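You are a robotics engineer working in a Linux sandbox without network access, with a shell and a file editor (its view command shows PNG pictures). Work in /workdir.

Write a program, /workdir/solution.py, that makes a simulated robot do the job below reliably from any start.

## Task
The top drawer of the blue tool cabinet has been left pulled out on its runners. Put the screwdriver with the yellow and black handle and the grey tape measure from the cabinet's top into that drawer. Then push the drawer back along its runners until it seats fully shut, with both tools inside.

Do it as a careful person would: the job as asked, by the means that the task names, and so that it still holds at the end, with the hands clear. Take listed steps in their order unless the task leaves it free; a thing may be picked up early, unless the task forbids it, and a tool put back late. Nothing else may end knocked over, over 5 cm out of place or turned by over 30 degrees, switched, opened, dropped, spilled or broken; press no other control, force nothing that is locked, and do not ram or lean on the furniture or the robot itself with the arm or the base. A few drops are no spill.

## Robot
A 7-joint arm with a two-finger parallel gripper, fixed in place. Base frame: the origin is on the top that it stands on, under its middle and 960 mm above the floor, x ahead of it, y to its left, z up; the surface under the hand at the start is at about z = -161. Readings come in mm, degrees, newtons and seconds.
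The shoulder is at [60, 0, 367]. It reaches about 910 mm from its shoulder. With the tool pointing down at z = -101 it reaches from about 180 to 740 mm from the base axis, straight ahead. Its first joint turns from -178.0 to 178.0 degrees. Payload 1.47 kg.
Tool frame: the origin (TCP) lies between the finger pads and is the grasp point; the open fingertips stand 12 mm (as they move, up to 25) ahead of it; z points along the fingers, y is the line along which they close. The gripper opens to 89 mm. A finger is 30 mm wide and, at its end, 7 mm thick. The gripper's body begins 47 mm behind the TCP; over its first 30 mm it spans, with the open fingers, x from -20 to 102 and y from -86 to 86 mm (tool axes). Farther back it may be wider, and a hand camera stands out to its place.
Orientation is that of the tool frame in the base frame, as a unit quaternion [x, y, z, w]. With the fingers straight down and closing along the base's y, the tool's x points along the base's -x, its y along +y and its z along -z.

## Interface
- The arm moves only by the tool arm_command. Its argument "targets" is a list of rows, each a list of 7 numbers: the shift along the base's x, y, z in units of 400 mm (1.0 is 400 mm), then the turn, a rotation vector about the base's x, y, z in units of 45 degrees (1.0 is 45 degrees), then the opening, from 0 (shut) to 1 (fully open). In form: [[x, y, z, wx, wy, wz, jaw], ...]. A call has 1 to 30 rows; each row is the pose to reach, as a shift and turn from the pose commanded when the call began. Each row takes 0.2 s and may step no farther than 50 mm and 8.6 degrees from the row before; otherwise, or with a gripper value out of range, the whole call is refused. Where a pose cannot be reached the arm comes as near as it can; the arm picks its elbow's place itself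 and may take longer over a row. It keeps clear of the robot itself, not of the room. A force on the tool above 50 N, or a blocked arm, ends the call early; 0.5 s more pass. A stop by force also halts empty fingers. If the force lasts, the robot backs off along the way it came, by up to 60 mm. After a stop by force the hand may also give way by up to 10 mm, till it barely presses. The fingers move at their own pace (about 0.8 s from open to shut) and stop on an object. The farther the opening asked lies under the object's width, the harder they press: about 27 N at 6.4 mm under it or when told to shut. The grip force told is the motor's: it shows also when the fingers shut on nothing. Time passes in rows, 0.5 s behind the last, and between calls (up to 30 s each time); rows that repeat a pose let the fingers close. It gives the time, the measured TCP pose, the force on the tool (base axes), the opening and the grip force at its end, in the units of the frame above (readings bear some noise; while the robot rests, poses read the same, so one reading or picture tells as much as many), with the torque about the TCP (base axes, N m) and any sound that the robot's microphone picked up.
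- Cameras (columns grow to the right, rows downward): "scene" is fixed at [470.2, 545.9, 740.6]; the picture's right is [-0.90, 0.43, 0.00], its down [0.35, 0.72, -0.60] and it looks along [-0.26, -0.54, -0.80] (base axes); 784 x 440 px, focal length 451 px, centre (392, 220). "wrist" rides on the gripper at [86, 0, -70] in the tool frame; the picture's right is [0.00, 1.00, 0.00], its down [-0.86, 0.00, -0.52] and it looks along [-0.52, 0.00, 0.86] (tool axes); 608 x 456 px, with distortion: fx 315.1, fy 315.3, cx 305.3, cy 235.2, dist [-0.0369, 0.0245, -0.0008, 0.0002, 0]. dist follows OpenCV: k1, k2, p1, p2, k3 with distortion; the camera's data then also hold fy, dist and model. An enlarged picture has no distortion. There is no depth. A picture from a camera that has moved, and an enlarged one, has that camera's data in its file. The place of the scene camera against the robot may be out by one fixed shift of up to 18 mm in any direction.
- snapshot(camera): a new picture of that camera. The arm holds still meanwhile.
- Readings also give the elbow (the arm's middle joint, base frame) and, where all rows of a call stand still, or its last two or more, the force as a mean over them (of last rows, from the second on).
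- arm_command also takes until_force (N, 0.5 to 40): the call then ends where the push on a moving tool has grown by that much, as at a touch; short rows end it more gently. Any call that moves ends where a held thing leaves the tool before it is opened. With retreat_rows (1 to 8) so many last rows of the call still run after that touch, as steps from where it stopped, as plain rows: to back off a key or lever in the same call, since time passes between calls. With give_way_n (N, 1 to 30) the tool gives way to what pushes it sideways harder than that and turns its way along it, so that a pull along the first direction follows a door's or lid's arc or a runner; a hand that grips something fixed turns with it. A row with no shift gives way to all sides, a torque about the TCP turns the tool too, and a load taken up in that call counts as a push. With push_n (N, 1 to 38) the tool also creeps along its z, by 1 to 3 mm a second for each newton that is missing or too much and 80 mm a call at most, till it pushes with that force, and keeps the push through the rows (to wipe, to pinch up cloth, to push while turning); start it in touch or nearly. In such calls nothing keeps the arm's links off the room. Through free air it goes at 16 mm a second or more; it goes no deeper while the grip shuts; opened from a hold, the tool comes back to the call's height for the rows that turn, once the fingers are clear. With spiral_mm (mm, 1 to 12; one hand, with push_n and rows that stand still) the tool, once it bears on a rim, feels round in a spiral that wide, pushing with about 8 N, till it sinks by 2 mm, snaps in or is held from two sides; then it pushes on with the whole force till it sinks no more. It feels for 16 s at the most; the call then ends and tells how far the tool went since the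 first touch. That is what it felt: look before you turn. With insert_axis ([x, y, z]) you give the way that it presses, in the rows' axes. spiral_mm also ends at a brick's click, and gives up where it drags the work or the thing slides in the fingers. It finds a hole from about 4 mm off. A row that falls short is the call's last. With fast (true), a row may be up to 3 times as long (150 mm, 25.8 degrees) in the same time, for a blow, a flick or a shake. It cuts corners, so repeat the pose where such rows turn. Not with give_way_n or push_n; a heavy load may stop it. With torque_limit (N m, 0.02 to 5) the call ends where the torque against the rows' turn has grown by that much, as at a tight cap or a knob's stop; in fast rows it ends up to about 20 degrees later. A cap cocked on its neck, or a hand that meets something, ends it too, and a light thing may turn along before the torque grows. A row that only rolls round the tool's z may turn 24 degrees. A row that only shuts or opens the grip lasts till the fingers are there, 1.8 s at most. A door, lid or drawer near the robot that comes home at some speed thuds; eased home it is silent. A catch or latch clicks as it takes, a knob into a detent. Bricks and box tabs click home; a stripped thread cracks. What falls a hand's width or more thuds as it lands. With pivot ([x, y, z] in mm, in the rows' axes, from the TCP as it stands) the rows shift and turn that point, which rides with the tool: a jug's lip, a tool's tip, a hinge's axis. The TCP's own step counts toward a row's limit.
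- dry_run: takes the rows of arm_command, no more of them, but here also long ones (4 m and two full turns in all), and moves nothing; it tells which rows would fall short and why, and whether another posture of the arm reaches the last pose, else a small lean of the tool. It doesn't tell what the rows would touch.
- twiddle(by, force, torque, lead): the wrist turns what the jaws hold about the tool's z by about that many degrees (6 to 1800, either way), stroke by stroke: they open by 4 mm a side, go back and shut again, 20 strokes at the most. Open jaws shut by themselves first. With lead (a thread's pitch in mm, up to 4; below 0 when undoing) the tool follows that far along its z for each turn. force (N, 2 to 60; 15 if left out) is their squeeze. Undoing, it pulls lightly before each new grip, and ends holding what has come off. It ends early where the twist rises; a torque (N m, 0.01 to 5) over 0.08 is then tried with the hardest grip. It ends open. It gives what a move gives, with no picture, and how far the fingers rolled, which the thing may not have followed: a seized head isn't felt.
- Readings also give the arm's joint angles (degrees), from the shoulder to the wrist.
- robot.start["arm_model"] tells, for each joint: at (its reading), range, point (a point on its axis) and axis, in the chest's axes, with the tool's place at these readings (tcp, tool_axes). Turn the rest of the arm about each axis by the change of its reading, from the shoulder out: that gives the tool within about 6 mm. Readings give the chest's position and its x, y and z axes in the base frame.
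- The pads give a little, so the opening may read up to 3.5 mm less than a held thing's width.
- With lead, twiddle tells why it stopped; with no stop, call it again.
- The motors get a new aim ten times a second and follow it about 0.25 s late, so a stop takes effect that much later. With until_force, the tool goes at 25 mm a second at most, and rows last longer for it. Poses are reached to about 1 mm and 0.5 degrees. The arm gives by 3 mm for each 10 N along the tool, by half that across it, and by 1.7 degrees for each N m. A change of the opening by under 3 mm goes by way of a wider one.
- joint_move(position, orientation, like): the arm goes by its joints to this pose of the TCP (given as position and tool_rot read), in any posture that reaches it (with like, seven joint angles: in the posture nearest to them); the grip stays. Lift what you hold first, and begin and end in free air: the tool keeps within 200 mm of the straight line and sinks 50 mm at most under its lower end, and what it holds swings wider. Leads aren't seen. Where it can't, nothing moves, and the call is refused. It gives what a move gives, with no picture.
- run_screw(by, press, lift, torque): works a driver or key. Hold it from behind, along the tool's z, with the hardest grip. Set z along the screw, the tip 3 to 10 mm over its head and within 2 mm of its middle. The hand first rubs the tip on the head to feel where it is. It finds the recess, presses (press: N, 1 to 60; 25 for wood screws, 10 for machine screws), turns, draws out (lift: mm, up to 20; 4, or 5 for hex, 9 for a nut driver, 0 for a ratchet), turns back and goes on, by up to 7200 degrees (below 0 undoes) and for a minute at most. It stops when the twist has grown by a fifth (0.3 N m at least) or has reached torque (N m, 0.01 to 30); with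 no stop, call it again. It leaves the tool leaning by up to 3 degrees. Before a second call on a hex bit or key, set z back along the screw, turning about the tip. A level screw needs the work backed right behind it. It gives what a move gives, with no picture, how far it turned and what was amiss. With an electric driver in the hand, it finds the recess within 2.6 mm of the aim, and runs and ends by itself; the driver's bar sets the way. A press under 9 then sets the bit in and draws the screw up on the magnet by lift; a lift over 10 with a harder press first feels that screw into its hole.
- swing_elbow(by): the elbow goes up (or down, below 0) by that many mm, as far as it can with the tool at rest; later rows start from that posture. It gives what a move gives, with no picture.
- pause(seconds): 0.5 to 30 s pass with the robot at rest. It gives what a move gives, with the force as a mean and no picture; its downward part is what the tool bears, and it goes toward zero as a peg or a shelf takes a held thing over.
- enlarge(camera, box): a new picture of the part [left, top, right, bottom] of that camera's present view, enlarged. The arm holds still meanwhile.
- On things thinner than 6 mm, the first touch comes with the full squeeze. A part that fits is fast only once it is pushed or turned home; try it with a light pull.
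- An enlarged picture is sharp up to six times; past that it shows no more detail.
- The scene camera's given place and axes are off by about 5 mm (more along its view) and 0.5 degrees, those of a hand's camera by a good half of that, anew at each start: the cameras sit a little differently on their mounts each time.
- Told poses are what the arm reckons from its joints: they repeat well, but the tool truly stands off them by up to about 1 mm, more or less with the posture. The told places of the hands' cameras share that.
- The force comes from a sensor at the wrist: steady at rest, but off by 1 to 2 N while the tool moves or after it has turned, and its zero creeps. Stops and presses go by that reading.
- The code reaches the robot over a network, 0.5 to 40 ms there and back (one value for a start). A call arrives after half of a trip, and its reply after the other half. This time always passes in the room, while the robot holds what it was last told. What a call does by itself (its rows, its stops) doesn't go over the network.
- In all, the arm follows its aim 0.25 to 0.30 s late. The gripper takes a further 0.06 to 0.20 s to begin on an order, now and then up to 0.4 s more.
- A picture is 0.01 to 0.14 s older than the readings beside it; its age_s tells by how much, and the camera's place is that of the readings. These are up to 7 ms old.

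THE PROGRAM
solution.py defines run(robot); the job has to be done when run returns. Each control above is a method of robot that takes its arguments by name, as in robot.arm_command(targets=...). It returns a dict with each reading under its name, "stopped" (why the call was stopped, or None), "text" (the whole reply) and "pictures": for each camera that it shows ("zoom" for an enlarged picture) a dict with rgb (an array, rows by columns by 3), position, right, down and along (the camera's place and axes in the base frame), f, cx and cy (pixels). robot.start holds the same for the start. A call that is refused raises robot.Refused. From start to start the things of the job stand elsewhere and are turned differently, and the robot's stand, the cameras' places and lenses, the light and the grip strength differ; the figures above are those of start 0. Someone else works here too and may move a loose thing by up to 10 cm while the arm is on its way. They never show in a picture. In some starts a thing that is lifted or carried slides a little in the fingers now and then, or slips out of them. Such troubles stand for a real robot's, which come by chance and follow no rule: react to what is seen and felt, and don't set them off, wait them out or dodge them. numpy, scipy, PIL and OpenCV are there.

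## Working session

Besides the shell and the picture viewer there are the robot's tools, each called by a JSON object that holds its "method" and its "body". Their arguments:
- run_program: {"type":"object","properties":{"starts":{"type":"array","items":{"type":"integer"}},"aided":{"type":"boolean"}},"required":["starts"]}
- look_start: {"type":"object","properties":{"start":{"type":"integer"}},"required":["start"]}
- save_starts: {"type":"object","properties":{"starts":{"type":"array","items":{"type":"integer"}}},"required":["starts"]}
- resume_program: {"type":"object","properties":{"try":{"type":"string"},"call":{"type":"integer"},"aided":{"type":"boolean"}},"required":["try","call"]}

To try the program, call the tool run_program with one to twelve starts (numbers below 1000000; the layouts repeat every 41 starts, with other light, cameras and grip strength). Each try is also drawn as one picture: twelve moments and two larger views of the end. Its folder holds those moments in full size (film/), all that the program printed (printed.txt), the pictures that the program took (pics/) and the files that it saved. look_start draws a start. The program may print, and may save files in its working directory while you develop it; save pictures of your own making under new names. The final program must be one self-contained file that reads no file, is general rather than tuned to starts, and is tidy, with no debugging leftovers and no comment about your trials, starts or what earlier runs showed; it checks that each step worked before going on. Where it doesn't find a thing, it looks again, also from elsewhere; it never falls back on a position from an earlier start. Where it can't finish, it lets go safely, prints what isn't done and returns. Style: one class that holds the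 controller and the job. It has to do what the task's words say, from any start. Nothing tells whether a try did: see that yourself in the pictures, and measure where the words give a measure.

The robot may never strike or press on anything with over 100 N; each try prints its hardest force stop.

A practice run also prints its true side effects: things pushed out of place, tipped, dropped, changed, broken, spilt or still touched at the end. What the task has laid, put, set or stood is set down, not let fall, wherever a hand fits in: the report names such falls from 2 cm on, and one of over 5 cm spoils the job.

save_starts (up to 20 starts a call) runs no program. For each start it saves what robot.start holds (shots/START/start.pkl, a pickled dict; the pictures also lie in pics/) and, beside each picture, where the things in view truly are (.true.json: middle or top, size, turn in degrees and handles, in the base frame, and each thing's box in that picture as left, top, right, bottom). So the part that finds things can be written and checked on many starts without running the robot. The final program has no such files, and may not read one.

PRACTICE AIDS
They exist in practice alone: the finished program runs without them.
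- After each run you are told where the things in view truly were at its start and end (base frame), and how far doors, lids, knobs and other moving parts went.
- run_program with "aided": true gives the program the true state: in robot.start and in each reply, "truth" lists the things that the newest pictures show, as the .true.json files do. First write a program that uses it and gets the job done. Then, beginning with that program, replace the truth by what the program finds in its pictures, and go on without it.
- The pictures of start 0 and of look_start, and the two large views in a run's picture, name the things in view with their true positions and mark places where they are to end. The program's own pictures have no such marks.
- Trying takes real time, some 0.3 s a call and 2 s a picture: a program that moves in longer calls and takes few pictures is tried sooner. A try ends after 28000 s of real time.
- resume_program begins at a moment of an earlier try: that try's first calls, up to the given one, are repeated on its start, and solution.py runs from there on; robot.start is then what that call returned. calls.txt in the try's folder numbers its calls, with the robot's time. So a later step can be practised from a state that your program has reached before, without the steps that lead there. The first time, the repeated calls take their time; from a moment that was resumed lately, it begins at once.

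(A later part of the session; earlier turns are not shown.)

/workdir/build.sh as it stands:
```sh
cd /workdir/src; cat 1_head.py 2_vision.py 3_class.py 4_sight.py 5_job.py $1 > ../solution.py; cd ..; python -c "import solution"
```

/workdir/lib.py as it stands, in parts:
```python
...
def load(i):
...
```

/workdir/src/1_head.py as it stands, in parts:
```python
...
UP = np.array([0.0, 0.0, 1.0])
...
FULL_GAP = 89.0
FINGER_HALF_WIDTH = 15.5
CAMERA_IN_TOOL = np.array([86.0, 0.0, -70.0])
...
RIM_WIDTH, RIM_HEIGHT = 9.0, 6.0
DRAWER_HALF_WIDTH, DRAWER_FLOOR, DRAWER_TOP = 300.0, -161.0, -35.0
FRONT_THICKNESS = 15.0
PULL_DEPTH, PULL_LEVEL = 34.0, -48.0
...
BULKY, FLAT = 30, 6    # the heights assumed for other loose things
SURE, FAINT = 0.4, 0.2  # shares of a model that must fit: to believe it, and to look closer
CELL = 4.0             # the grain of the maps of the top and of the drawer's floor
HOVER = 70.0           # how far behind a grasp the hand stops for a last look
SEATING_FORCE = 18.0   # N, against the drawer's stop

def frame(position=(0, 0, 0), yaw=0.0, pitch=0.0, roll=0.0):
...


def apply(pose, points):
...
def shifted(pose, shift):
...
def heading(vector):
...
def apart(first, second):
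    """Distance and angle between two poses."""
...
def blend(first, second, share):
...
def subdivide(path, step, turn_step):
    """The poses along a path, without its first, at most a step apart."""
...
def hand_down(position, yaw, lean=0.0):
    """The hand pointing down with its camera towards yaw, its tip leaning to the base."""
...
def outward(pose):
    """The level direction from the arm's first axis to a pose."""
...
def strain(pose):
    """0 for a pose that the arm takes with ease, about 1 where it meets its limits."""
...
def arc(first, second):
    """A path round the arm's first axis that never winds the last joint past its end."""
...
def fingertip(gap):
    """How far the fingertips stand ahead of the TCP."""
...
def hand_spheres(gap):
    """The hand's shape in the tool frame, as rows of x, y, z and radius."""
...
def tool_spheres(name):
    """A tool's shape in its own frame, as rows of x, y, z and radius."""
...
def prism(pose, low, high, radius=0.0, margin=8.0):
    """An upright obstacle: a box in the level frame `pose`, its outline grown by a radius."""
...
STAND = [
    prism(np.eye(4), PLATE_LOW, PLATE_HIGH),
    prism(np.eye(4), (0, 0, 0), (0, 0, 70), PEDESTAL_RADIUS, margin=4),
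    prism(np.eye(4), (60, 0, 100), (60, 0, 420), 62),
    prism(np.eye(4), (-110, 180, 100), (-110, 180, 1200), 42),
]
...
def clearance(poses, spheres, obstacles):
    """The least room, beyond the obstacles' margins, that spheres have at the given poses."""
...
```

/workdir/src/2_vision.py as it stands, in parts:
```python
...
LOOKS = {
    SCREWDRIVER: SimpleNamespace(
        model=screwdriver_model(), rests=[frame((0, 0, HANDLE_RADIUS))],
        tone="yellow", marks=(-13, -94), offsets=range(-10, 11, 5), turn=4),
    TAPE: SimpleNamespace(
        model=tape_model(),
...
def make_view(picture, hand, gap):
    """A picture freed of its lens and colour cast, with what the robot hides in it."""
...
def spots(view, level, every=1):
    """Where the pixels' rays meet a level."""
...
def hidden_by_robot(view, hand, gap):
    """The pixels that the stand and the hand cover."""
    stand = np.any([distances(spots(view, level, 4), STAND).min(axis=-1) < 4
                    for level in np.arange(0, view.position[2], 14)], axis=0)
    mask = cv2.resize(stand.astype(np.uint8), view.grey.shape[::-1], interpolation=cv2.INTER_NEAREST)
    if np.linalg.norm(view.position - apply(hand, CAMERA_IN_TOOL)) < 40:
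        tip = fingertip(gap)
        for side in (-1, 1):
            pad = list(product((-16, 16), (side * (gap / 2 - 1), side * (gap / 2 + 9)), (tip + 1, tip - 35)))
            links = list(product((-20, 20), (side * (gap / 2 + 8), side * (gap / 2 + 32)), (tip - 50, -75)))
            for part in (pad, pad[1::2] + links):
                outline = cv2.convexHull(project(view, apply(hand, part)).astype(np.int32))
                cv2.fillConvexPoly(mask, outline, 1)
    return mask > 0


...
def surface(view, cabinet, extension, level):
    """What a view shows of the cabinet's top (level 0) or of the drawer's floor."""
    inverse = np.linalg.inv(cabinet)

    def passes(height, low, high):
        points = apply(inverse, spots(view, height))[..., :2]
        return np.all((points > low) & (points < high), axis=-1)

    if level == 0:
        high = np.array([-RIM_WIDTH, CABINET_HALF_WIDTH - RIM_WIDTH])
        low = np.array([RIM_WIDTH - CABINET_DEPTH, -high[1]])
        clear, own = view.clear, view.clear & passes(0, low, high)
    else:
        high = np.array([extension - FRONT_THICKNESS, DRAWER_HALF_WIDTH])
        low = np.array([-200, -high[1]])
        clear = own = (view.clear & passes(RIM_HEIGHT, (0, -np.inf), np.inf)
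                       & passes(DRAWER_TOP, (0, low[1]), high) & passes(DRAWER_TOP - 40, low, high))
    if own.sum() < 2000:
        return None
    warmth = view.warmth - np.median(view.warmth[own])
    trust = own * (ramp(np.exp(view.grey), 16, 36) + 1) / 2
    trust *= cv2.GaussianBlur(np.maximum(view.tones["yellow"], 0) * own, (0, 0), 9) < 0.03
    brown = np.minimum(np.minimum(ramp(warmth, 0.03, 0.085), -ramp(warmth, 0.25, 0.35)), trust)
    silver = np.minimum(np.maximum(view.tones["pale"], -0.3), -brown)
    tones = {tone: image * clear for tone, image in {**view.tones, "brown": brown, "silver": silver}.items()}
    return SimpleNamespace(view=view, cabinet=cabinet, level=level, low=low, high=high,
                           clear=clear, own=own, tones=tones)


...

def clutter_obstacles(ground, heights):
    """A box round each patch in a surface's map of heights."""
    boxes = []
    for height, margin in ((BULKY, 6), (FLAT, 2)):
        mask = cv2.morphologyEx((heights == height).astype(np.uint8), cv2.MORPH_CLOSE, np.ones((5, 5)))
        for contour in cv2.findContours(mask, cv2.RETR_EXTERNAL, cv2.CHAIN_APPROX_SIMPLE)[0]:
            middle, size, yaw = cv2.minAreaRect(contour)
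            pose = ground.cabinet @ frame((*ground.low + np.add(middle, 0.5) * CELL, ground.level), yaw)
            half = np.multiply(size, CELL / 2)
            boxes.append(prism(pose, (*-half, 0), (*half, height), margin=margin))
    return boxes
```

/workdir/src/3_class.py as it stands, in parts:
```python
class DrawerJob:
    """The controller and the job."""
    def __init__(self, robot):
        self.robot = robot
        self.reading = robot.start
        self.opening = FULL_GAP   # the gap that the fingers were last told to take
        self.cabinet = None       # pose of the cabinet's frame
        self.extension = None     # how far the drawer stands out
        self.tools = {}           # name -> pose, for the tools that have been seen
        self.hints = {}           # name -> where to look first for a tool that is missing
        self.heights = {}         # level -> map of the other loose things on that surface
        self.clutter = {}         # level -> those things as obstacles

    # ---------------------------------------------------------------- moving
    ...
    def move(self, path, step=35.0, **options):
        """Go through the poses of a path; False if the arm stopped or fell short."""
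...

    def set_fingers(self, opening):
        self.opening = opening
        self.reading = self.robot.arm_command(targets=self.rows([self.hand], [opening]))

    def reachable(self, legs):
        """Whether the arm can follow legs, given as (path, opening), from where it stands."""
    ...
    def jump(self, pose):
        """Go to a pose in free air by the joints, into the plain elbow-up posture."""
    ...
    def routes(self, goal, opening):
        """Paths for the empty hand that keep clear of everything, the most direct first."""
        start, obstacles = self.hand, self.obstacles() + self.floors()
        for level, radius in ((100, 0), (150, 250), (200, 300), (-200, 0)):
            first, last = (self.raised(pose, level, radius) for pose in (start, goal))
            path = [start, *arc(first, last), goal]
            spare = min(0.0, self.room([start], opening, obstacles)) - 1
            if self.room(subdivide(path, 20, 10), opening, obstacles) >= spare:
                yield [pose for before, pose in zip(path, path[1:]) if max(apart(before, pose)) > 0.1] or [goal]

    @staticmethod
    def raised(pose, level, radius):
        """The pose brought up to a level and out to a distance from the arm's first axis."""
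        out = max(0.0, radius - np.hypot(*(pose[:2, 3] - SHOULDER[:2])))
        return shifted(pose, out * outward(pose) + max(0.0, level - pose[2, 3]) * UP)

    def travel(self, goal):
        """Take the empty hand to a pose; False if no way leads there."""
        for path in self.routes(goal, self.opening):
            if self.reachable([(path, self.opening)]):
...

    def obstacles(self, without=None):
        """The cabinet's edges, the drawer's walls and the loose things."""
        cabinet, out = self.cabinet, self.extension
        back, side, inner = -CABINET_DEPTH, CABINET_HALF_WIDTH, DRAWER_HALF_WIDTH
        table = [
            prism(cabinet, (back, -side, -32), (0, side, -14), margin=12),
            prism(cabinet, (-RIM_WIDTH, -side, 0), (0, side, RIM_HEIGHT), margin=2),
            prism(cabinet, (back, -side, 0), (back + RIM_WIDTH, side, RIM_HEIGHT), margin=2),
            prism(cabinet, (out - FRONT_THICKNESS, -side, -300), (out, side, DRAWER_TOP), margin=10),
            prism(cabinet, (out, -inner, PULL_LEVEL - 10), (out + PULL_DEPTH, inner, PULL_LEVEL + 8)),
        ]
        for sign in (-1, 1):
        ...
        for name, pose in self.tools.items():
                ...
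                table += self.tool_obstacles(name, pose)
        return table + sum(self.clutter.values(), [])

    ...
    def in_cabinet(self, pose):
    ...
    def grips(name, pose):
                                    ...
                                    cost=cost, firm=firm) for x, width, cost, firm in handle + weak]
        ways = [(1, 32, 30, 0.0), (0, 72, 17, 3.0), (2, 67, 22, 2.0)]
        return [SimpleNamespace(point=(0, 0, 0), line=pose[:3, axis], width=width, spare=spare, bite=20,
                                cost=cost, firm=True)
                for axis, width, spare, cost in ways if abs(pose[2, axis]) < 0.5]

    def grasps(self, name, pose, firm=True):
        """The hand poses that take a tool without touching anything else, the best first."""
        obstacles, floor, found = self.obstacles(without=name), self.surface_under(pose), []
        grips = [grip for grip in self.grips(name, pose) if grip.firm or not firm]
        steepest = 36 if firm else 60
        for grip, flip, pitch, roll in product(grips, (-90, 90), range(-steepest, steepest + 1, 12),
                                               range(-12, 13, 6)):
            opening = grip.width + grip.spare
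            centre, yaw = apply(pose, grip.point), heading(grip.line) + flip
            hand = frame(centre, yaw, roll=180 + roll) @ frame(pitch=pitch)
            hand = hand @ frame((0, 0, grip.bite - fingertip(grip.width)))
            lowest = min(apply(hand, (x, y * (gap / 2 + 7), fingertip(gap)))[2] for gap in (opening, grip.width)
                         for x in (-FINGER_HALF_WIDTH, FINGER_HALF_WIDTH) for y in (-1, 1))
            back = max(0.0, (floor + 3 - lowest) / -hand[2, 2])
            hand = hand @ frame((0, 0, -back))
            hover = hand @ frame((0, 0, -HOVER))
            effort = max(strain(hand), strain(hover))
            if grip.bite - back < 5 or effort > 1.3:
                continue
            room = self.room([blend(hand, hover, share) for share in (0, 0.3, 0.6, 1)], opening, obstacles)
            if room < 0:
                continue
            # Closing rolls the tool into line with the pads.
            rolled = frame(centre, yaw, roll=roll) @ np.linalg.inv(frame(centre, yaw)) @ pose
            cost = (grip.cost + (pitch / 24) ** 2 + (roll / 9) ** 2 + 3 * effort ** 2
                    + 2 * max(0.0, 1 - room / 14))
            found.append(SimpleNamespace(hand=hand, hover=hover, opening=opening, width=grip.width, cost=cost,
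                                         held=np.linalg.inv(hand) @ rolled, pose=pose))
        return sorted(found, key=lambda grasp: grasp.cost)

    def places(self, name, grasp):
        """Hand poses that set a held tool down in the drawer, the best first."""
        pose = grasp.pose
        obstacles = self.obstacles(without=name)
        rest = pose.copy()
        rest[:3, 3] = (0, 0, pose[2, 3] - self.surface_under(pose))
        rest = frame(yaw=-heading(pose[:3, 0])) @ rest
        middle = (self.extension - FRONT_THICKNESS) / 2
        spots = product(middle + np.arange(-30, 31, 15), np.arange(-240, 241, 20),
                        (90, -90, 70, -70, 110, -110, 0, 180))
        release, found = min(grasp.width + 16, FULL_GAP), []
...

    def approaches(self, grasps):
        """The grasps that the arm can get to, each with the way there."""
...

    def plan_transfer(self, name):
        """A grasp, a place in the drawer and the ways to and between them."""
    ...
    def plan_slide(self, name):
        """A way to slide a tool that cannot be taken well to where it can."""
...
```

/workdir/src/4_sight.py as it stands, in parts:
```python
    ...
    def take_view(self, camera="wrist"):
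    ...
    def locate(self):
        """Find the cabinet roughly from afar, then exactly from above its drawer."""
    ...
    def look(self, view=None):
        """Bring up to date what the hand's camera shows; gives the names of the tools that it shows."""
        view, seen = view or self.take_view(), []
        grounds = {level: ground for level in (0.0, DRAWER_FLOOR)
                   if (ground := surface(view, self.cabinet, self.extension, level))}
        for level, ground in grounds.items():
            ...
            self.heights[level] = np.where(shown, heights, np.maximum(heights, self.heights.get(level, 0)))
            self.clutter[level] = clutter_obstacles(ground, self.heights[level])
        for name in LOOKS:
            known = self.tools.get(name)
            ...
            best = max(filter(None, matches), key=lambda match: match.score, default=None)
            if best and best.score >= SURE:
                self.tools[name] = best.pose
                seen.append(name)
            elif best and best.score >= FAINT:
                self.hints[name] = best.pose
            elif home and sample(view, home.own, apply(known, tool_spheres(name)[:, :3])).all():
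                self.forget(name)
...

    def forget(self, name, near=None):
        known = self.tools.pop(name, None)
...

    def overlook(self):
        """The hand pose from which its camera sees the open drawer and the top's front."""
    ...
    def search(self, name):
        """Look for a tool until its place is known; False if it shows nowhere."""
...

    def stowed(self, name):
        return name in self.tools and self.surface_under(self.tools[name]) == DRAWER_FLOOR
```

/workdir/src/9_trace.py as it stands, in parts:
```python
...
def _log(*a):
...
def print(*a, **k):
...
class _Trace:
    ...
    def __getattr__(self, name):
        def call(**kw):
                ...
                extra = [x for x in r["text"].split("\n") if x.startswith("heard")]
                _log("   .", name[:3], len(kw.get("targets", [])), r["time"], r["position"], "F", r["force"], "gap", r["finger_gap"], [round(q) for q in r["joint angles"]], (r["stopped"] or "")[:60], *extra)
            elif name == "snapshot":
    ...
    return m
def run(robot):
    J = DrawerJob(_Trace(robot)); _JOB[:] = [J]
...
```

View /workdir/v/a.png

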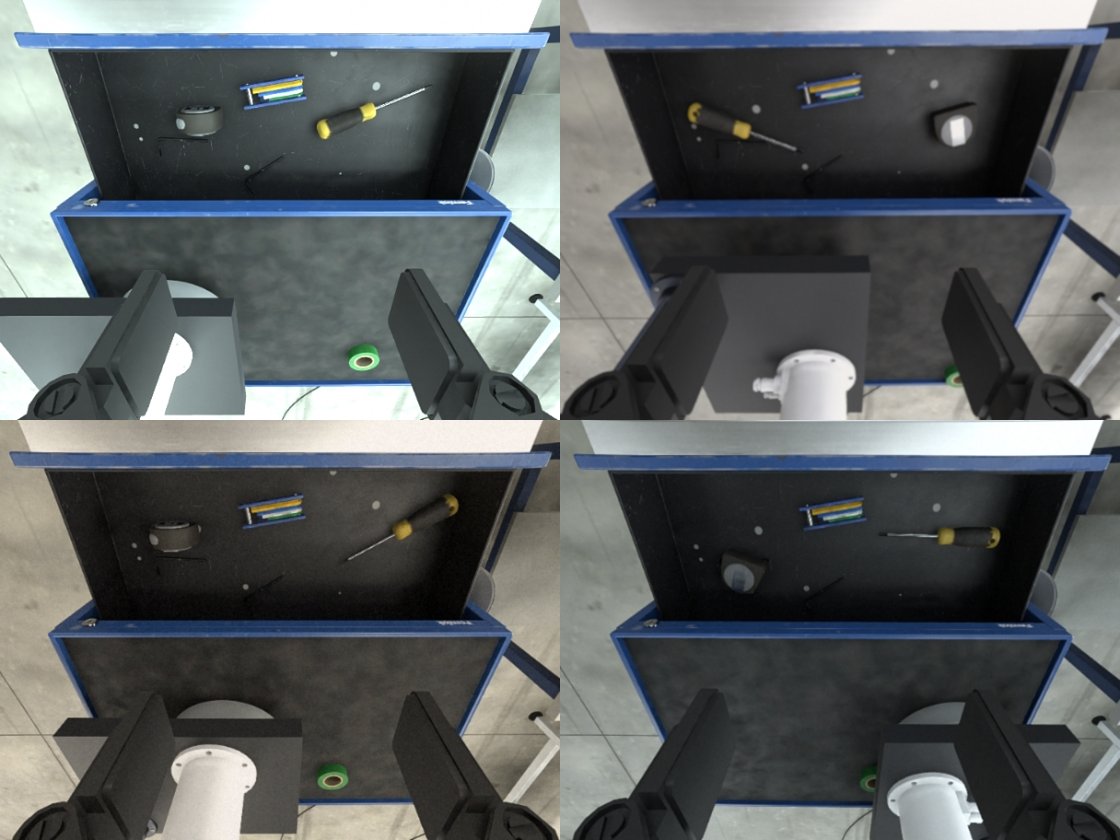

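```bash
cd /workdir; cp -r src src_010; python - <<'E'
import re
def sub(f,a,b):
    s=open(f).read(); assert s.count(a)==1,(f,a,s.count(a)); open(f,'w').write(s.replace(a,b))
H,V,C,S,J=('src/%s.py'%n for n in ('1_head','2_vision','3_class','4_sight','5_job'))
sub(H,'''SEATING_FORCE = 18.0 ''','''LIFT = 48.0            # how high a tool is carried over a surface
SEATING_FORCE = 18.0 ''')
sub(V,'''for level in np.arange(0, view.position[2], 14)], axis=0)''','''for level in np.arange(min(0, view.position[2] - 1), view.position[2], 14)], axis=0)''')
sub(V,'''        points = apply(inverse, spots(view, height))[..., :2]''','''        points = apply(inverse, spots(view, min(height, view.position[2] - 1)))[..., :2]''')
sub(V,'''        clear, own = view.clear, view.clear & passes(0, low, high)
''','''        clear, own = view.clear, view.clear & passes(0, low, high)
        dark = view.clear & passes(0, low, high + (50, 0))
''')
sub(V,'''        clear = own = (view.clear & passes(RIM_HEIGHT, (0, -np.inf), np.inf)
                       & passes(DRAWER_TOP, (0, low[1]), high) & passes(DRAWER_TOP - 40, low, high))''',
'''        clear = own = dark = (view.clear & passes(RIM_HEIGHT, (0, -np.inf), np.inf)
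                              & passes(DRAWER_TOP, (0, low[1]), high) & passes(DRAWER_TOP - 40, low, high))''')
sub(V,'trust = own * (ramp','trust = dark * (ramp')
sub(V,'''np.maximum(view.tones["yellow"], 0) * own, (0, 0), 9)''','''np.maximum(view.tones["yellow"], 0) * dark, (0, 0), 9)''')
sub(V,'''def clutter_obstacles(ground, heights):
    """A box round each patch in a surface's map of heights."""
    boxes = []
    for height, margin in ((BULKY, 6), (FLAT, 2)):
        mask = cv2.morphologyEx((heights == height).astype(np.uint8), cv2.MORPH_CLOSE, np.ones((5, 5)))
        for contour in cv2.findContours(mask, cv2.RETR_EXTERNAL, cv2.CHAIN_APPROX_SIMPLE)[0]:
            middle, size, yaw = cv2.minAreaRect(contour)
            pose = ground.cabinet @ frame((*ground.low + np.add(middle, 0.5) * CELL, ground.level), yaw)
            half = np.multiply(size, CELL / 2)
            boxes.append(prism(pose, (*-half, 0), (*half, height), margin=margin))
    return boxes''','''def clutter_obstacles(ground, heights, height):
    """A box round each patch of one height in a surface's map of heights."""
    mask = cv2.morphologyEx((heights == height).astype(np.uint8), cv2.MORPH_CLOSE, np.ones((5, 5)))
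    boxes = []
    for contour in cv2.findContours(mask, cv2.RETR_EXTERNAL, cv2.CHAIN_APPROX_SIMPLE)[0]:
        middle, size, yaw = cv2.minAreaRect(contour)
        pose = ground.cabinet @ frame((*ground.low + np.add(middle, 0.5) * CELL, ground.level), yaw)
        half = np.multiply(size, CELL / 2)
        boxes.append(prism(pose, (*-half, 0), (*half, height), margin=6 if height == BULKY else 2))
    return boxes''')
sub(C,'''        self.heights = {}         # level -> map of the other loose things on that surface
        self.clutter = {}         # level -> those things as obstacles
''','''        self.glimpses = []        # (name, pose) of the matches that were too faint to believe
        self.fallen = set()       # the tools that slipped and have not been set down since
        self.misses = []          # hand poses at which a grasp failed
        self.heights = {}         # level -> map of the other loose things on that surface
        self.clutter = {}         # (level, height) -> those things as obstacles
''')
sub(C,'''    def set_fingers(self''','''    def follow(self, path):
        """Take the empty hand along a route, feeling its way where that ends inside the drawer."""
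        goal = path[-1]
        if goal[2, 3] > 0 or apart(self.hand, goal)[0] < 1:
            return self.move(path, step=45)
        above = shifted(goal, (min(20, self.hand[2, 3]) - goal[2, 3]) * UP)
        return self.move([*path[:-1], above], step=45) and self.move([goal], step=5, until_force=5)

    def set_fingers(self''')
sub(C,'''    def obstacles(self, without=None):''','''    def obstacles(self, without=None, heights=(BULKY, FLAT)):''')
sub(C,'''        return table + sum(self.clutter.values(), [])''','''        return table + [box for (_, height), boxes in self.clutter.items() if height in heights for box in boxes]''')
sub(C,'''        ways = [(1, 32, 30, 0.0), (0, 72, 17, 3.0), (2, 67, 22, 2.0)]
        return [SimpleNamespace(point=(0, 0, 0), line=pose[:3, axis], width=width, spare=spare, bite=20,
                                cost=cost, firm=True)
                for axis, width, spare, cost in ways if abs(pose[2, axis]) < 0.5]''',
'''        # An upright case is held so shallowly that, should it slip, it leaves the fingers and isn't dragged.
        bite = 4 if abs(pose[2, 1]) < 0.5 else 13
        ways = [(1, 32, 30, 0.0), (0, 72, 17, 3.0), (2, 67, 22, 2.0)]
        return [SimpleNamespace(point=(0, 0, 0), line=pose[:3, axis], width=width, spare=spare, bite=bite,
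                                cost=cost, firm=True)
                for axis, width, spare, cost in ways if abs(pose[2, axis]) < 0.5]''')
s=open(C).read()
a=s.index('    def grasps('); b=s.index('    def approaches(')
s=s[:a]+'''    def grasps(self, name, pose, firm=True):
        """The hand poses that take a tool without touching anything else, the best first."""
        obstacles, floor, found = self.obstacles(without=name), self.surface_under(pose), []
        grips = [grip for grip in self.grips(name, pose) if grip.firm or not firm]
        steepest = 36 if firm else 60
        for grip, flip, pitch, roll in product(grips, (-90, 90), range(-steepest, steepest + 1, 12),
                                               range(-12, 13, 6)):
            opening = grip.width + grip.spare
            centre, yaw = apply(pose, grip.point), heading(grip.line) + flip
            deepest = frame(centre, yaw, roll=180 + roll) @ frame(pitch=pitch)
            deepest = deepest @ frame((0, 0, grip.bite - fingertip(grip.width)))
            lowest = min(apply(deepest, (x, y * (gap / 2 + 7), fingertip(gap)))[2] for gap in (opening, grip.width)
                         for x in (-FINGER_HALF_WIDTH, FINGER_HALF_WIDTH) for y in (-1, 1))
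            for tips in (3, 10):
                back = max(0.0, (floor + tips - lowest) / -deepest[2, 2])
                hand = deepest @ frame((0, 0, -back))
                hover = hand @ frame((0, 0, -HOVER))
                effort = max(strain(hand), strain(hover))
                if grip.bite - back < 4 or effort > 1.3 or floor not in self.in_sight(apply(hover, CAMERA_IN_TOOL)):
                    break
                room = self.room([blend(hand, hover, share) for share in (0, 0.3, 0.6, 1)], opening, obstacles)
                if room >= 0:
                    # Closing rolls the tool into line with the pads.
                    rolled = frame(centre, yaw, roll=roll) @ np.linalg.inv(frame(centre, yaw)) @ pose
                    cost = (grip.cost + (pitch / 24) ** 2 + (roll / 9) ** 2 + 3 * effort ** 2 + tips / 5
                            + 2 * max(0.0, 1 - room / 14) + sum(max(apart(hand, miss)) < 15 for miss in self.misses))
                    found.append(SimpleNamespace(hand=hand, hover=hover, opening=opening, width=grip.width,
                                                 cost=cost, held=np.linalg.inv(hand) @ rolled, pose=pose))
                    break
        return sorted(found, key=lambda grasp: grasp.cost)

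    def places(self, name, grasp):
        """Hand poses that set a held tool down in the drawer, the best first."""
        pose, spheres = grasp.pose, tool_spheres(name)
        obstacles, flat = self.obstacles(name, [BULKY]), self.clutter.get((DRAWER_FLOOR, FLAT))
        rest = pose.copy()
        rest[:3, 3] = (0, 0, pose[2, 3] - self.surface_under(pose))
        rest = frame(yaw=-heading(pose[:3, 0])) @ rest
        middle = (self.extension - FRONT_THICKNESS) / 2
        yaws = (90, -90, 70, -70, 110, -110, 0, 180, heading(pose[:3, 0]) - heading(self.cabinet[:3, 0]))
        release, found = min(grasp.width + 16, FULL_GAP), []
        for x, y, yaw in product(middle + np.arange(-30, 31, 15), np.arange(-240, 241, 20), yaws):
            tool = self.cabinet @ frame((x, y, DRAWER_FLOOR), yaw) @ rest
            hand = tool @ np.linalg.inv(grasp.held)
            above = shifted(hand, 200 * UP)
            effort = max(strain(hand), strain(above))
            if effort > 1.1:
                continue
            room = clearance([shifted(tool, up * UP) for up in (0, 100, 150)], spheres, STAND + obstacles)
            if room < 0:
                continue
            room = min(room, self.room([blend(hand, above, share) for share in np.linspace(0, 1, 7)],
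                                       release, obstacles))
            if room >= 0:
                distance, angle = apart(grasp.hand, hand)
                cost = 3 * effort ** 2 + 4 * max(0.0, 1 - room / 25) ** 2 + distance / 600 + angle / 300
                if flat:
                    spare = min(clearance([tool], spheres, flat), clearance([hand], hand_spheres(release), flat))
                    cost += 3 * np.clip(1 - spare / 12, 0, 1.5) ** 2
                found.append(SimpleNamespace(hand=hand, release=release, cost=cost))
        return sorted(found, key=lambda place: place.cost)

    def carries(self, name, grasp, place):
        """Paths that bring a held tool from its grasp to over its place, the lowest first."""
        start, obstacles = grasp.hand, self.obstacles(name, [BULKY])
        spheres, floor = tool_spheres(name), self.surface_under(grasp.pose)
        slides = [np.zeros(3)] + [length * way for length in (40, 90, 140)
                                  for way in (outward(start), grasp.pose[:3, 0], -grasp.pose[:3, 0])]
        spare = min(0.0, clearance([grasp.pose], spheres, STAND + obstacles)) - 1
        for level, slide, radius in product(sorted({floor + LIFT, LIFT, 90, 125}), slides, (0, 260)):
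            lifted = [shifted(start, 10 * UP), shifted(start, 10 * UP + slide)] if slide.any() else []
            first = self.raised(shifted(start, slide), start[2, 3] - floor + level, radius)
            last = shifted(place.hand, (level - DRAWER_FLOOR) * UP)
            path = [*lifted, *arc(first, last)]
            poses = subdivide([start, *path], 20, 8)
            if (max(strain(pose) for pose in poses) < 1.3
                    and clearance([pose @ grasp.held for pose in poses], spheres, STAND + obstacles) >= spare
                    and self.room(poses, grasp.width, obstacles) >= 0):
                yield path

'''+s[b:]
open(C,'w').write(s)
sub(C,'''    @staticmethod
    def surface_under(pose):''','''    def in_sight(self, camera):
        """The levels of the surfaces that a camera at a point has a fair view of."""
        x, _, z = self.in_cabinet(frame(camera))
        return [level for level, fair in ((0.0, z > 50), (DRAWER_FLOOR, x > 10)) if fair]

    @staticmethod
    def surface_under(pose):''')
sub(S,'''        grounds = {level: ground for level in (0.0, DRAWER_FLOOR)
''','''        grounds = {level: ground for level in self.in_sight(view.position)
''')
sub(S,'''            self.clutter[level] = clutter_obstacles(ground, self.heights[level])
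''','''            for height in (BULKY, FLAT):
                self.clutter[level, height] = clutter_obstacles(ground, self.heights[level], height)
''')
sub(S,'''            if best and best.score >= SURE:
                self.tools[name] = best.pose
                seen.append(name)
            elif best and best.score >= FAINT:
                self.hints[name] = best.pose
''','''            if best and self.believes(name, best):
                self.tools[name] = best.pose
                seen.append(name)
            elif best and best.score >= FAINT:
                self.hints[name] = best.pose
                self.glimpses.append((name, best.pose))
''')
sub(S,'''    def forget(self''','''    def believes(self, name, match):
        """Whether a match is clear, or faint but borne out by several earlier views."""
        if match.score >= SURE:
            return True
        if match.score < FAINT or name in self.tools and apart(self.tools[name], match.pose)[0] > 15:
            return False
        return sum(other == name and apart(pose, match.pose)[0] < 15 for other, pose in self.glimpses) >= 3

    def forget(self''')
sub(S,'''    def stowed(self, name):
        return name in self.tools and self.surface_under(self.tools[name]) == DRAWER_FLOOR
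''','''    def inside(self, name):
        return name in self.tools and self.surface_under(self.tools[name]) == DRAWER_FLOOR

    def stowed(self, name):
        return self.inside(name) and name not in self.fallen
''')
E
cat > src/5_job.py <<'E'

    # --------------------------------------------------------------- the job

    def holds(self, grasp):
        return max(2.0, grasp.width - 10) < self.gap < grasp.width + 8

    def still_there(self, name):
        """Look again; True if the tool shows where it was thought to be."""
        expected = self.tools[name]
        if name not in self.look():
            self.forget(name, self.hints.get(name, expected))
            return False
        return apart(self.tools[name], expected)[0] < 12

    def between_fingers(self, name):
        """Whether the tool that the open fingers have come down on lies as expected."""
        pose = self.tools[name]
        ground = surface(self.take_view(), self.cabinet, self.extension, self.surface_under(pose))
        if ground is None:
            return True
        match = polish(ground.view, ground.tones, LOOKS[name].model, pose)
        return match.score > -0.1 and apart(match.pose, pose)[0] < 16

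    def pick(self, name, plan):
        """Take the tool; True if it is then held."""
        grasp = plan.grasp
        self.opening = grasp.opening
        if not self.follow(plan.approach):
            return False
        self.move([grasp.hand], step=5, until_force=5)
        if apart(self.hand, grasp.hand)[0] < 5 and self.between_fingers(name):
            self.set_fingers(0)
            if self.holds(grasp):
                return True
            self.set_fingers(grasp.opening)
        print(f"The {name} is not between the fingers; looking again.")
        self.misses.append(grasp.hand)
        self.move([grasp.hover], step=20)
        self.still_there(name)
        return False

    def lower(self, pose):
        """Lower the held tool until it touches; gives how far above a pose that was."""
        if self.hand[2, 3] < pose[2, 3] + 20 or self.move([shifted(pose, 20 * UP)], step=5, until_force=4):
            self.move([shifted(pose, -12 * UP)], step=2.5, until_force=4)
        return self.hand[2, 3] - pose[2, 3]

    def release(self, opening):
        """Open the fingers and rise out of the way."""
        self.set_fingers(opening)
        if self.hand[2, 3] < 100:
            self.move([shifted(self.hand, 50 * UP)], step=5, until_force=6)
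            self.move([self.raised(self.hand, 90, 0)], step=25)

    def set_down(self, name, grasp, place):
        """Lower the held tool onto its place or, if that is taken, onto another; True if it then rests."""
        height = self.lower(place.hand)
        if height > 16 and self.holds(grasp):
            other = next((other for other in self.places(name, grasp) if apart(other.hand, place.hand)[0] > 90), place)
            above = [shifted(spot.hand, (LIFT - DRAWER_FLOOR) * UP) for spot in (place, other)]
            height = self.lower(other.hand) if self.move(arc(*above), step=25) else np.inf
        return height < 45

    def put(self, name, plan):
        """Carry the held tool to the drawer and set it down there."""
        grasp, place = plan.grasp, plan.place
        step = 30 if plan.carry[-1][2, 3] > 0 else 10
        rests = (self.move(plan.carry[:1], step=step / 2) and self.move(plan.carry[1:], step=step)
                 and self.holds(grasp) and self.set_down(name, grasp, place))
        if not rests and self.holds(grasp):
            print(f"The way is blocked; setting the {name} back.")
            ends = [self.raised(pose, plan.carry[-1][2, 3], 0) for pose in (self.hand, grasp.hand)]
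            self.move(arc(*ends), step=10)
            self.lower(shifted(self.hand, (grasp.hand[2, 3] - self.hand[2, 3]) * UP))
        if self.holds(grasp):
            self.fallen.discard(name)
            self.tools[name] = self.hand @ grasp.held
            self.release(place.release)
            self.still_there(name)
        else:
            print(f"The {name} slipped out of the fingers; looking for it.")
            self.fallen.add(name)
            self.forget(name, shifted(self.hand, -self.hand[2, 3] * UP))
            self.release(place.release)

    def slide(self, name, plan):
        """Slide the held tool along its surface and let go of it there."""
        grasp = plan.grasp
        self.move([shifted(self.hand, plan.shift)], step=10, until_force=8)
        self.tools[name] = shifted(grasp.pose, self.hand[:3, 3] - grasp.hand[:3, 3])
        self.set_fingers(grasp.opening)
        self.move([self.hand @ frame((0, 0, -HOVER))], step=20)
        self.still_there(name)

    def stow(self, name):
        """Lay a tool into the drawer, as far as there is a way to."""
        confirmed = False
        for _ in range(14):
            if not self.search(name) or self.stowed(name):
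                return
            plan = self.plan_transfer(name) or self.plan_slide(name)
            if plan is None:
                return
            if not confirmed:
                self.opening = plan.grasp.opening
                self.follow(plan.approach)
                confirmed = self.still_there(name)
                continue
            confirmed = False
            if self.pick(name, plan):
                (self.put if plan.shift is None else self.slide)(name, plan)

    def review(self):
        """Check what lies in the drawer, and straighten the arm if its elbow has wandered."""
        self.opening = FULL_GAP
        if self.travel(self.overlook()) and abs(self.reading["joint angles"][2]) > 45:
            self.jump(self.overlook())
        seen = self.look()
        for name in LOOKS:
            if self.inside(name) and name not in seen:
                self.forget(name)
                self.search(name)

    def push_line(self):
        """The way to the open drawer's pull, and the hand's poses before it and just past its shut place."""
        along = heading(self.cabinet[:3, 0])
        touch, lines = PULL_DEPTH + FINGER_HALF_WIDTH, []
        for y in np.arange(-240, 241, 30):
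            first, last = (hand_down(apply(self.cabinet, (x, y, PULL_LEVEL + 2)), along)
                           for x in (self.extension + touch + 25, touch - 25))
            room = clearance(subdivide([first, last], 20, 10), hand_spheres(0), STAND)
            if room >= 0:
                effort = max(strain(first), strain(shifted(first, 150 * UP)), strain(last))
                lines.append((abs(y) / 200 + 3 * effort ** 2 + max(0.0, 1 - room / 20), first, last))
        for _, first, last in sorted(lines, key=lambda line: line[0]):
            above = shifted(first, 130 * UP)
            for path in self.routes(above, 0):
                if self.reachable([([*path, *subdivide([above, first, last], 80, 30)], 0)]):
                    return path, first, last
        return None

    def shut(self):
        """Push the drawer home with the closed fingers; True if it then sits at its stop."""
        line = self.push_line()
        if line is None:
            return False
        path, first, last = line
        self.opening, way = 0, self.cabinet[:3, 0]
        seated = False
        if self.follow(path) and self.move([first], step=5, until_force=5):
            if self.move([shifted(last, 50 * way)], step=5, until_force=SEATING_FORCE):
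                self.move([last], step=2.5, until_force=SEATING_FORCE - 5)
            left = self.in_cabinet(self.hand)[0] - PULL_DEPTH - FINGER_HALF_WIDTH
            seated = bool(self.reading["stopped"]) and left < 8
            self.move([shifted(self.hand, 35 * way)], step=15)
        self.move([self.raised(self.hand, 170, 0)])
        return seated

    def work(self):
        """Do the job; gives what is not done, or None."""
        if not self.locate():
            return "the cabinet with its open drawer was not found"
        for name in LOOKS:
            self.search(name)
        for name in [*LOOKS] * 3:
            if not self.stowed(name):
                self.stow(name)
                self.review()
        missing = [name for name in LOOKS if not self.inside(name)]
        if missing:
            return f"the {' and the '.join(missing)} could not be put into the drawer, which is left open"
        if not self.shut():
            return "the drawer did not seat"
        if self.fallen:
            return f"the {' and the '.join(self.fallen)} fell into the drawer and could not be laid down again"
        return None

    def run(self):
        try:
            undone = self.work()
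        except self.robot.Refused as refusal:
            undone = f"the robot refused a command ({refusal})"
            if self.opening == 0 and self.gap > 2:
                self.lower(shifted(self.hand, (DRAWER_FLOOR + 30 - self.hand[2, 3]) * UP))
                self.release(min(self.gap + 16, FULL_GAP))
        print(f"Not done: {undone}." if undone else "Both tools are in the drawer and it is shut.")


def run(robot):
    DrawerJob(robot).run()
E
python - <<'E'
s=open('/workdir/src/9_trace.py').read()
s=s.replace('''def run(robot):''','''_polish_job = DrawerJob.between_fingers
def _between(self, name):
    global polish
    keep = polish
    def spy(*a):
        m = keep(*a); _log("       between", name, "%.2f" % m.score, np.round(apart(m.pose, a[3]), 1)); return m
    polish = spy
    try: return _polish_job(self, name)
    finally: polish = keep
DrawerJob.between_fingers = _between
def _timed(f):
    import time
    def g(self, name):
        t = time.process_time(); r = f(self, name)
        _log("     plan", f.__name__, name, "%.1fs" % (time.process_time() - t), None if r is None else ("cost %.1f" % r.grasp.cost, self.in_cabinet(r.place.hand).round() if r.shift is None else r.shift.round()))
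        return r
    return g
DrawerJob.plan_transfer = _timed(DrawerJob.plan_transfer); DrawerJob.plan_slide = _timed(DrawerJob.plan_slide)
def run(robot):''')
open('/workdir/src/9_trace.py','w').write(s)
E
sh build.sh 9_trace.py
cat > t_replay.py <<'E'
# replays look() over a run's recorded shots
import sys,pickle,types
exec(''.join(open('src/%s.py'%n).read() for n in ('1_head','2_vision','3_class','4_sight','5_job')))
_f=find_tool; log=[]
def find_tool(g,n,guess=None):
    m=_f(g,n,guess)
    if m and m.score>.15: log.append('%s%s %.2f %s'%(n[0],'d' if g.level else '',m.score,m.pose[:3,3].round().astype(int)))
    return m
for r in sys.argv[1:]:
    S=pickle.load(open(f'runs/{r}/shots.pkl','rb'))
    J=DrawerJob(types.SimpleNamespace(start={})); J.cabinet,J.extension=S[-1]['cabinet'],S[-1]['ext']
    print('==',r)
    for k,s in enumerate(S):
        if s['hand'][2,3]<60 and s['hand'][2,3]>0: continue
        log.clear(); J.look(make_view(s['pic'],s['hand'],s['gap']))
        print(k,'cam',J.in_cabinet(frame(s['pic']['position'])).round().astype(int),' | '.join(log),'  B',[tuple(np.round(b[5:7]).astype(int).tolist()) for (l,h),bs in J.clutter.items() if h==BULKY for b in bs],'F',len(J.clutter.get((DRAWER_FLOOR,FLAT),[])))
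E
export OMP_NUM_THREADS=1; for s in 49 50 51 52 53 54; do python t_replay.py 010_start$s > /tmp/r$s.txt 2>&1 & done; wait; cat /tmp/r49.txt /tmp/r5[134].txt | cut -c1-190; nproc
```

```text
== 010_start49
0 cam [215  -1 371] s 0.79 [145 231  16] | t 0.39 [ 39 395  33]   B [(20, 52)] F 7
1 cam [-215  307  294] s 0.80 [133 229  16] | t 0.49 [ 30 387  33]   B [(4, 134), (4, 26), (20, 52)] F 7
2 cam [-157  177  152] s 0.63 [135 224  16]   B [(4, 134), (4, 26), (20, 52)] F 7
4 cam [-157  172  152] s 0.58 [ 57 226  16] | t 0.16 [ 88 227  33]   B [(4, 134), (4, 26), (20, 52)] F 7
5 cam [-228  170  168] s 0.68 [ 54 227  16] | t 0.48 [ 28 384  33]   B [(4, 134), (4, 26), (5, 16), (20, 52)] F 7
7 cam [-276  161  168] s 0.69 [  5 215  16] | t 0.21 [ 43 422  16]   B [(4, 134), (4, 26), (28, 12), (20, 52)] F 7
8 cam [-284  165  151] s 0.70 [  6 210  16]   B [(4, 134), (4, 26), (12, 28), (20, 52)] F 7
10 cam [-322  206  150] s 0.65 [-29 246  16] | t 0.32 [ 59 406  16]   B [(4, 134), (4, 26), (0, 0), (12, 28), (20, 52)] F 7
11 cam [-325  192  150] s 0.64 [-29 246  16] | t 0.25 [ 65 410  16]   B [(4, 134), (4, 26), (0, 0), (12, 28), (20, 52)] F 7
13 cam [102 -16 172] sd 0.37 [ 351   46 -146]   B [(4, 134), (4, 26), (0, 0), (12, 28), (20, 52)] F 11
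14 cam [ 217 -137  190] sd 0.82 [ 356   52 -146]   B [(4, 134), (4, 26), (0, 0), (12, 28), (20, 55)] F 11
15 cam [211   2 371] sd 0.76 [ 356   52 -146] | t 0.29 [ 36 396  33]   B [(4, 134), (4, 26), (0, 0), (12, 28), (21, 52)] F 15
16 cam [-281  240  178] t 0.63 [ 32 383  33]   B [(4, 26), (10, 134), (12, 28), (21, 52)] F 15
18 cam [ 73 201 153] sd 0.21 [ 318  134 -146] | td 0.80 [ 346  325 -128]   B [(4, 26), (10, 134), (12, 28), (48, 18)] F 12
19 cam [211  -1 372] sd 0.78 [ 356   53 -146] | td 0.72 [ 351  330 -128]   B [(4, 26), (10, 134), (12, 28), (21, 52)] F 12
== 010_start51
0 cam [201 -22 371] s 0.54 [ 215 -185   15] | t 0.26 [ -45 -283   33]   B [(21, 52)] F 5
1 cam [-492  -25  294] s 0.26 [ 313 -231   16] | t 0.61 [ -35 -263   33]   B [(34, 36), (21, 52)] F 5
2 cam [-111 -216  168] s 0.63 [ 218 -186   15]   B [(34, 40), (21, 52)] F 5
4 cam [-155 -201  168] s 0.67 [ 172 -207   16]   B [(34, 40), (21, 52)] F 5
5 cam [-152 -201  168] s 0.67 [ 173 -207   16]   B [(34, 40), (21, 52)] F 5
7 cam [-198 -185  168] s 0.69 [ 127 -231   16]   B [(34, 41), (21, 52)] F 5
8 cam [-198 -185  169] s 0.70 [ 127 -231   16]   B [(34, 41), (21, 52)] F 5
10 cam [-197 -186  168] s 0.70 [ 126 -234   16]   B [(34, 41), (21, 52)] F 5
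11 cam [-198 -187  168] s 0.68 [ 127 -235   16]   B [(33, 42), (21, 52)] F 5
13 cam [-197 -190  168] s 0.70 [ 127 -241   16]   B [(34, 41), (21, 52)] F 5
14 cam [-194 -188  169] s 0.71 [ 127 -240   16] | t 0.16 [ -56 -255   33]   B [(33, 43), (21, 52)] F 5
16 cam [-193 -188  168] s 0.71 [ 127 -242   16]   B [(34, 41), (21, 52)] F 5
17 cam [-194 -189  168] s 0.71 [ 127 -242   16] | t 0.16 [ -61 -264   33]   B [(34, 41), (21, 52)] F 5
19 cam [-192 -187  168] s 0.69 [ 126 -242   16] | t 0.21 [ -68 -248   33]   B [(33, 43), (21, 52)] F 5
20 cam [-193 -187  168] s 0.71 [ 126 -242   16] | t 0.19 [ -77 -255   33]   B [(34, 41), (21, 52)] F 5
22 cam [-191 -187  168] s 0.70 [ 125 -242   16] | t 0.16 [ -63 -268   33]   B [(34, 41), (21, 52)] F 5
23 cam [213   1 371] s 0.40 [ 118 -243   16] | t 0.19 [ -45 -284   33]   B [(6, 0), (34, 41), (21, 47)] F 5
24 cam [-191 -185  168] s 0.72 [ 126 -242   16] | t 0.22 [ -82 -256   33]   B [(6, 0), (34, 41), (21, 47)] F 5
26 cam [ 132 -179  144] sd 0.73 [ 355   -9 -146]   B [(6, 0), (34, 41), (22, 59)] F 8
27 cam [212  -1 370] sd 0.51 [ 352   -7 -146] | t 0.21 [ -43 -287   33]   B [(6, 0), (34, 41), (21, 48)] F 8
== 010_start53
0 cam [214   2 371] s 0.68 [348 -13  16] | t 0.82 [221  35  33]   B [(21, 51)] F 6
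1 cam [-223  251  168] s 0.76 [361  44  16] | t 0.22 [216  31  33]   B [(21, 51)] F 6
2 cam [-273  267  168] s 0.77 [367  64  16] | t 0.20 [216  28  33]   B [(21, 51)] F 6
3 cam [-289  276  169] s 0.75 [366  64  16] | t 0.21 [218  29  33]   B [(21, 51)] F 6
5 cam [-268  317  261] s 0.81 [367  61  16] | t 0.47 [216  30  33]   B [(21, 51)] F 6
6 cam [-287  275  168] s 0.74 [368  62  16] | t 0.23 [215  28  33]   B [(21, 51)] F 6
8 cam [ 72   1 144] sd 0.66 [  74 -265 -146]   B [(24, 53)] F 6
9 cam [211   1 371] sd 0.85 [  73 -260 -146] | t 0.85 [222  36  33]   B [(20, 51)] F 7
10 cam [-323   22  130] t 0.29 [221  24  33]   B [(20, 51)] F 7
11 cam [-205  228  294] t 0.57 [216  29  33]   B [(4, 0), (20, 51)] F 7
12 cam [-128   61  189] t 0.70 [217  31  33]   B [(4, 0), (19, 11), (20, 51)] F 7
14 cam [ 90 241 261] s 0.34 [ 91 241  15] | sd 0.57 [  66 -262 -146] | t 0.39 [ 331 -121   16]   B [(4, 0), (19, 11), (11, 33)] F 9
15 cam [  3 245 260] t 0.42 [ 333 -126   16]   B [(4, 0), (19, 11), (11, 33)] F 9
16 cam [129 165 261] sd 0.41 [  69 -260 -146] | t 0.51 [ 334 -116   16]   B [(4, 0), (19, 11), (19, 53)] F 8
17 cam [-22 255 144] t 0.27 [ 326 -122   16]   B [(4, 0), (19, 11), (19, 53)] F 8
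18 cam [211   1 372] sd 0.87 [  73 -261 -146] | t 0.19 [ 340 -116   16]   B [(4, 0), (19, 11), (22, 51)] F 6
19 cam [172  45 190] sd 0.69 [  72 -263 -146] | t 0.39 [ 340 -109   16]   B [(4, 0), (19, 11), (20, 53)] F 13
20 cam [ 97  90 191] sd 0.67 [  69 -266 -146]   B [(4, 0), (19, 11), (20, 50)] F 9
21 cam [170 -42 191] sd 0.59 [  73 -261 -146] | t 0.41 [ 349 -112   16]   B [(4, 0), (19, 11), (20, 53)] F 8
22 cam [-86 229 166]    B [(4, 0), (19, 11), (20, 53)] F 8
23 cam [168 122 191] sd 0.64 [  70 -262 -146] | t 0.42 [ 336 -110   16]   B [(4, 0), (19, 11), (20, 52)] F 10
24 cam [-25 229 167]    B [(4, 0), (19, 11), (20, 52)] F 10
25 cam [211   0 371] sd 0.87 [  71 -262 -146] | t 0.24 [ 339 -117   16]   B [(4, 0), (19, 11), (21, 47)] F 7
== 010_start54
0 cam [220  12 371] t 0.26 [299  -1  33]   B [(21, 50)] F 7
1 cam [-131 -309  330] s 0.85 [ 450 -123   16] | t 0.60 [295   2  33]   B [(34, 38), (21, 50)] F 7
2 cam [ -76 -198  169] s 0.66 [ 452 -122   16]   B [(34, 38), (21, 50)] F 7
4 cam [ 132 -203  143] sd 0.69 [ 592   72 -146]   B [(34, 38), (22, 55)] F 8
5 cam [210   0 372] sd 0.72 [ 595   73 -146] | t 0.31 [299   0  33]   B [(34, 38), (20, 53)] F 10
6 cam [-67 -90 157] t 0.83 [298   2  33]   B [(34, 38), (20, 53)] F 10
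8 cam [-82 -88 184] t 0.83 [293   0  33]   B [(34, 38), (20, 53)] F 10
9 cam [-76 -96 157] t 0.85 [291  -1  33]   B [(34, 38), (20, 53)] F 10
11 cam [138  64 261] sd 0.37 [ 596   72 -146] | t 0.59 [323 124  16]   B [(34, 38), (20, 50)] F 10
12 cam [-31 -24 163] t 0.49 [321 131  16]   B [(0, 0), (34, 38), (20, 50)] F 10
13 cam [210   0 370] sd 0.74 [ 594   74 -146] | t 0.56 [320 128  16]   B [(0, 0), (34, 38), (21, 51)] F 10
14 cam [ -7 -45 145] t 0.49 [318 131  16]   B [(34, 38), (21, 51)] F 10
15 cam [211  -1 371] sd 0.74 [ 593   75 -146] | t 0.58 [320 129  16]   B [(34, 38), (20, 51)] F 10
16 cam [  1 -42 145] t 0.50 [316 132  16]   B [(34, 38), (20, 51)] F 10
17 cam [211  -1 371] sd 0.73 [ 595   74 -146] | t 0.55 [321 128  16]   B [(34, 38), (21, 50)] F 11
1
```

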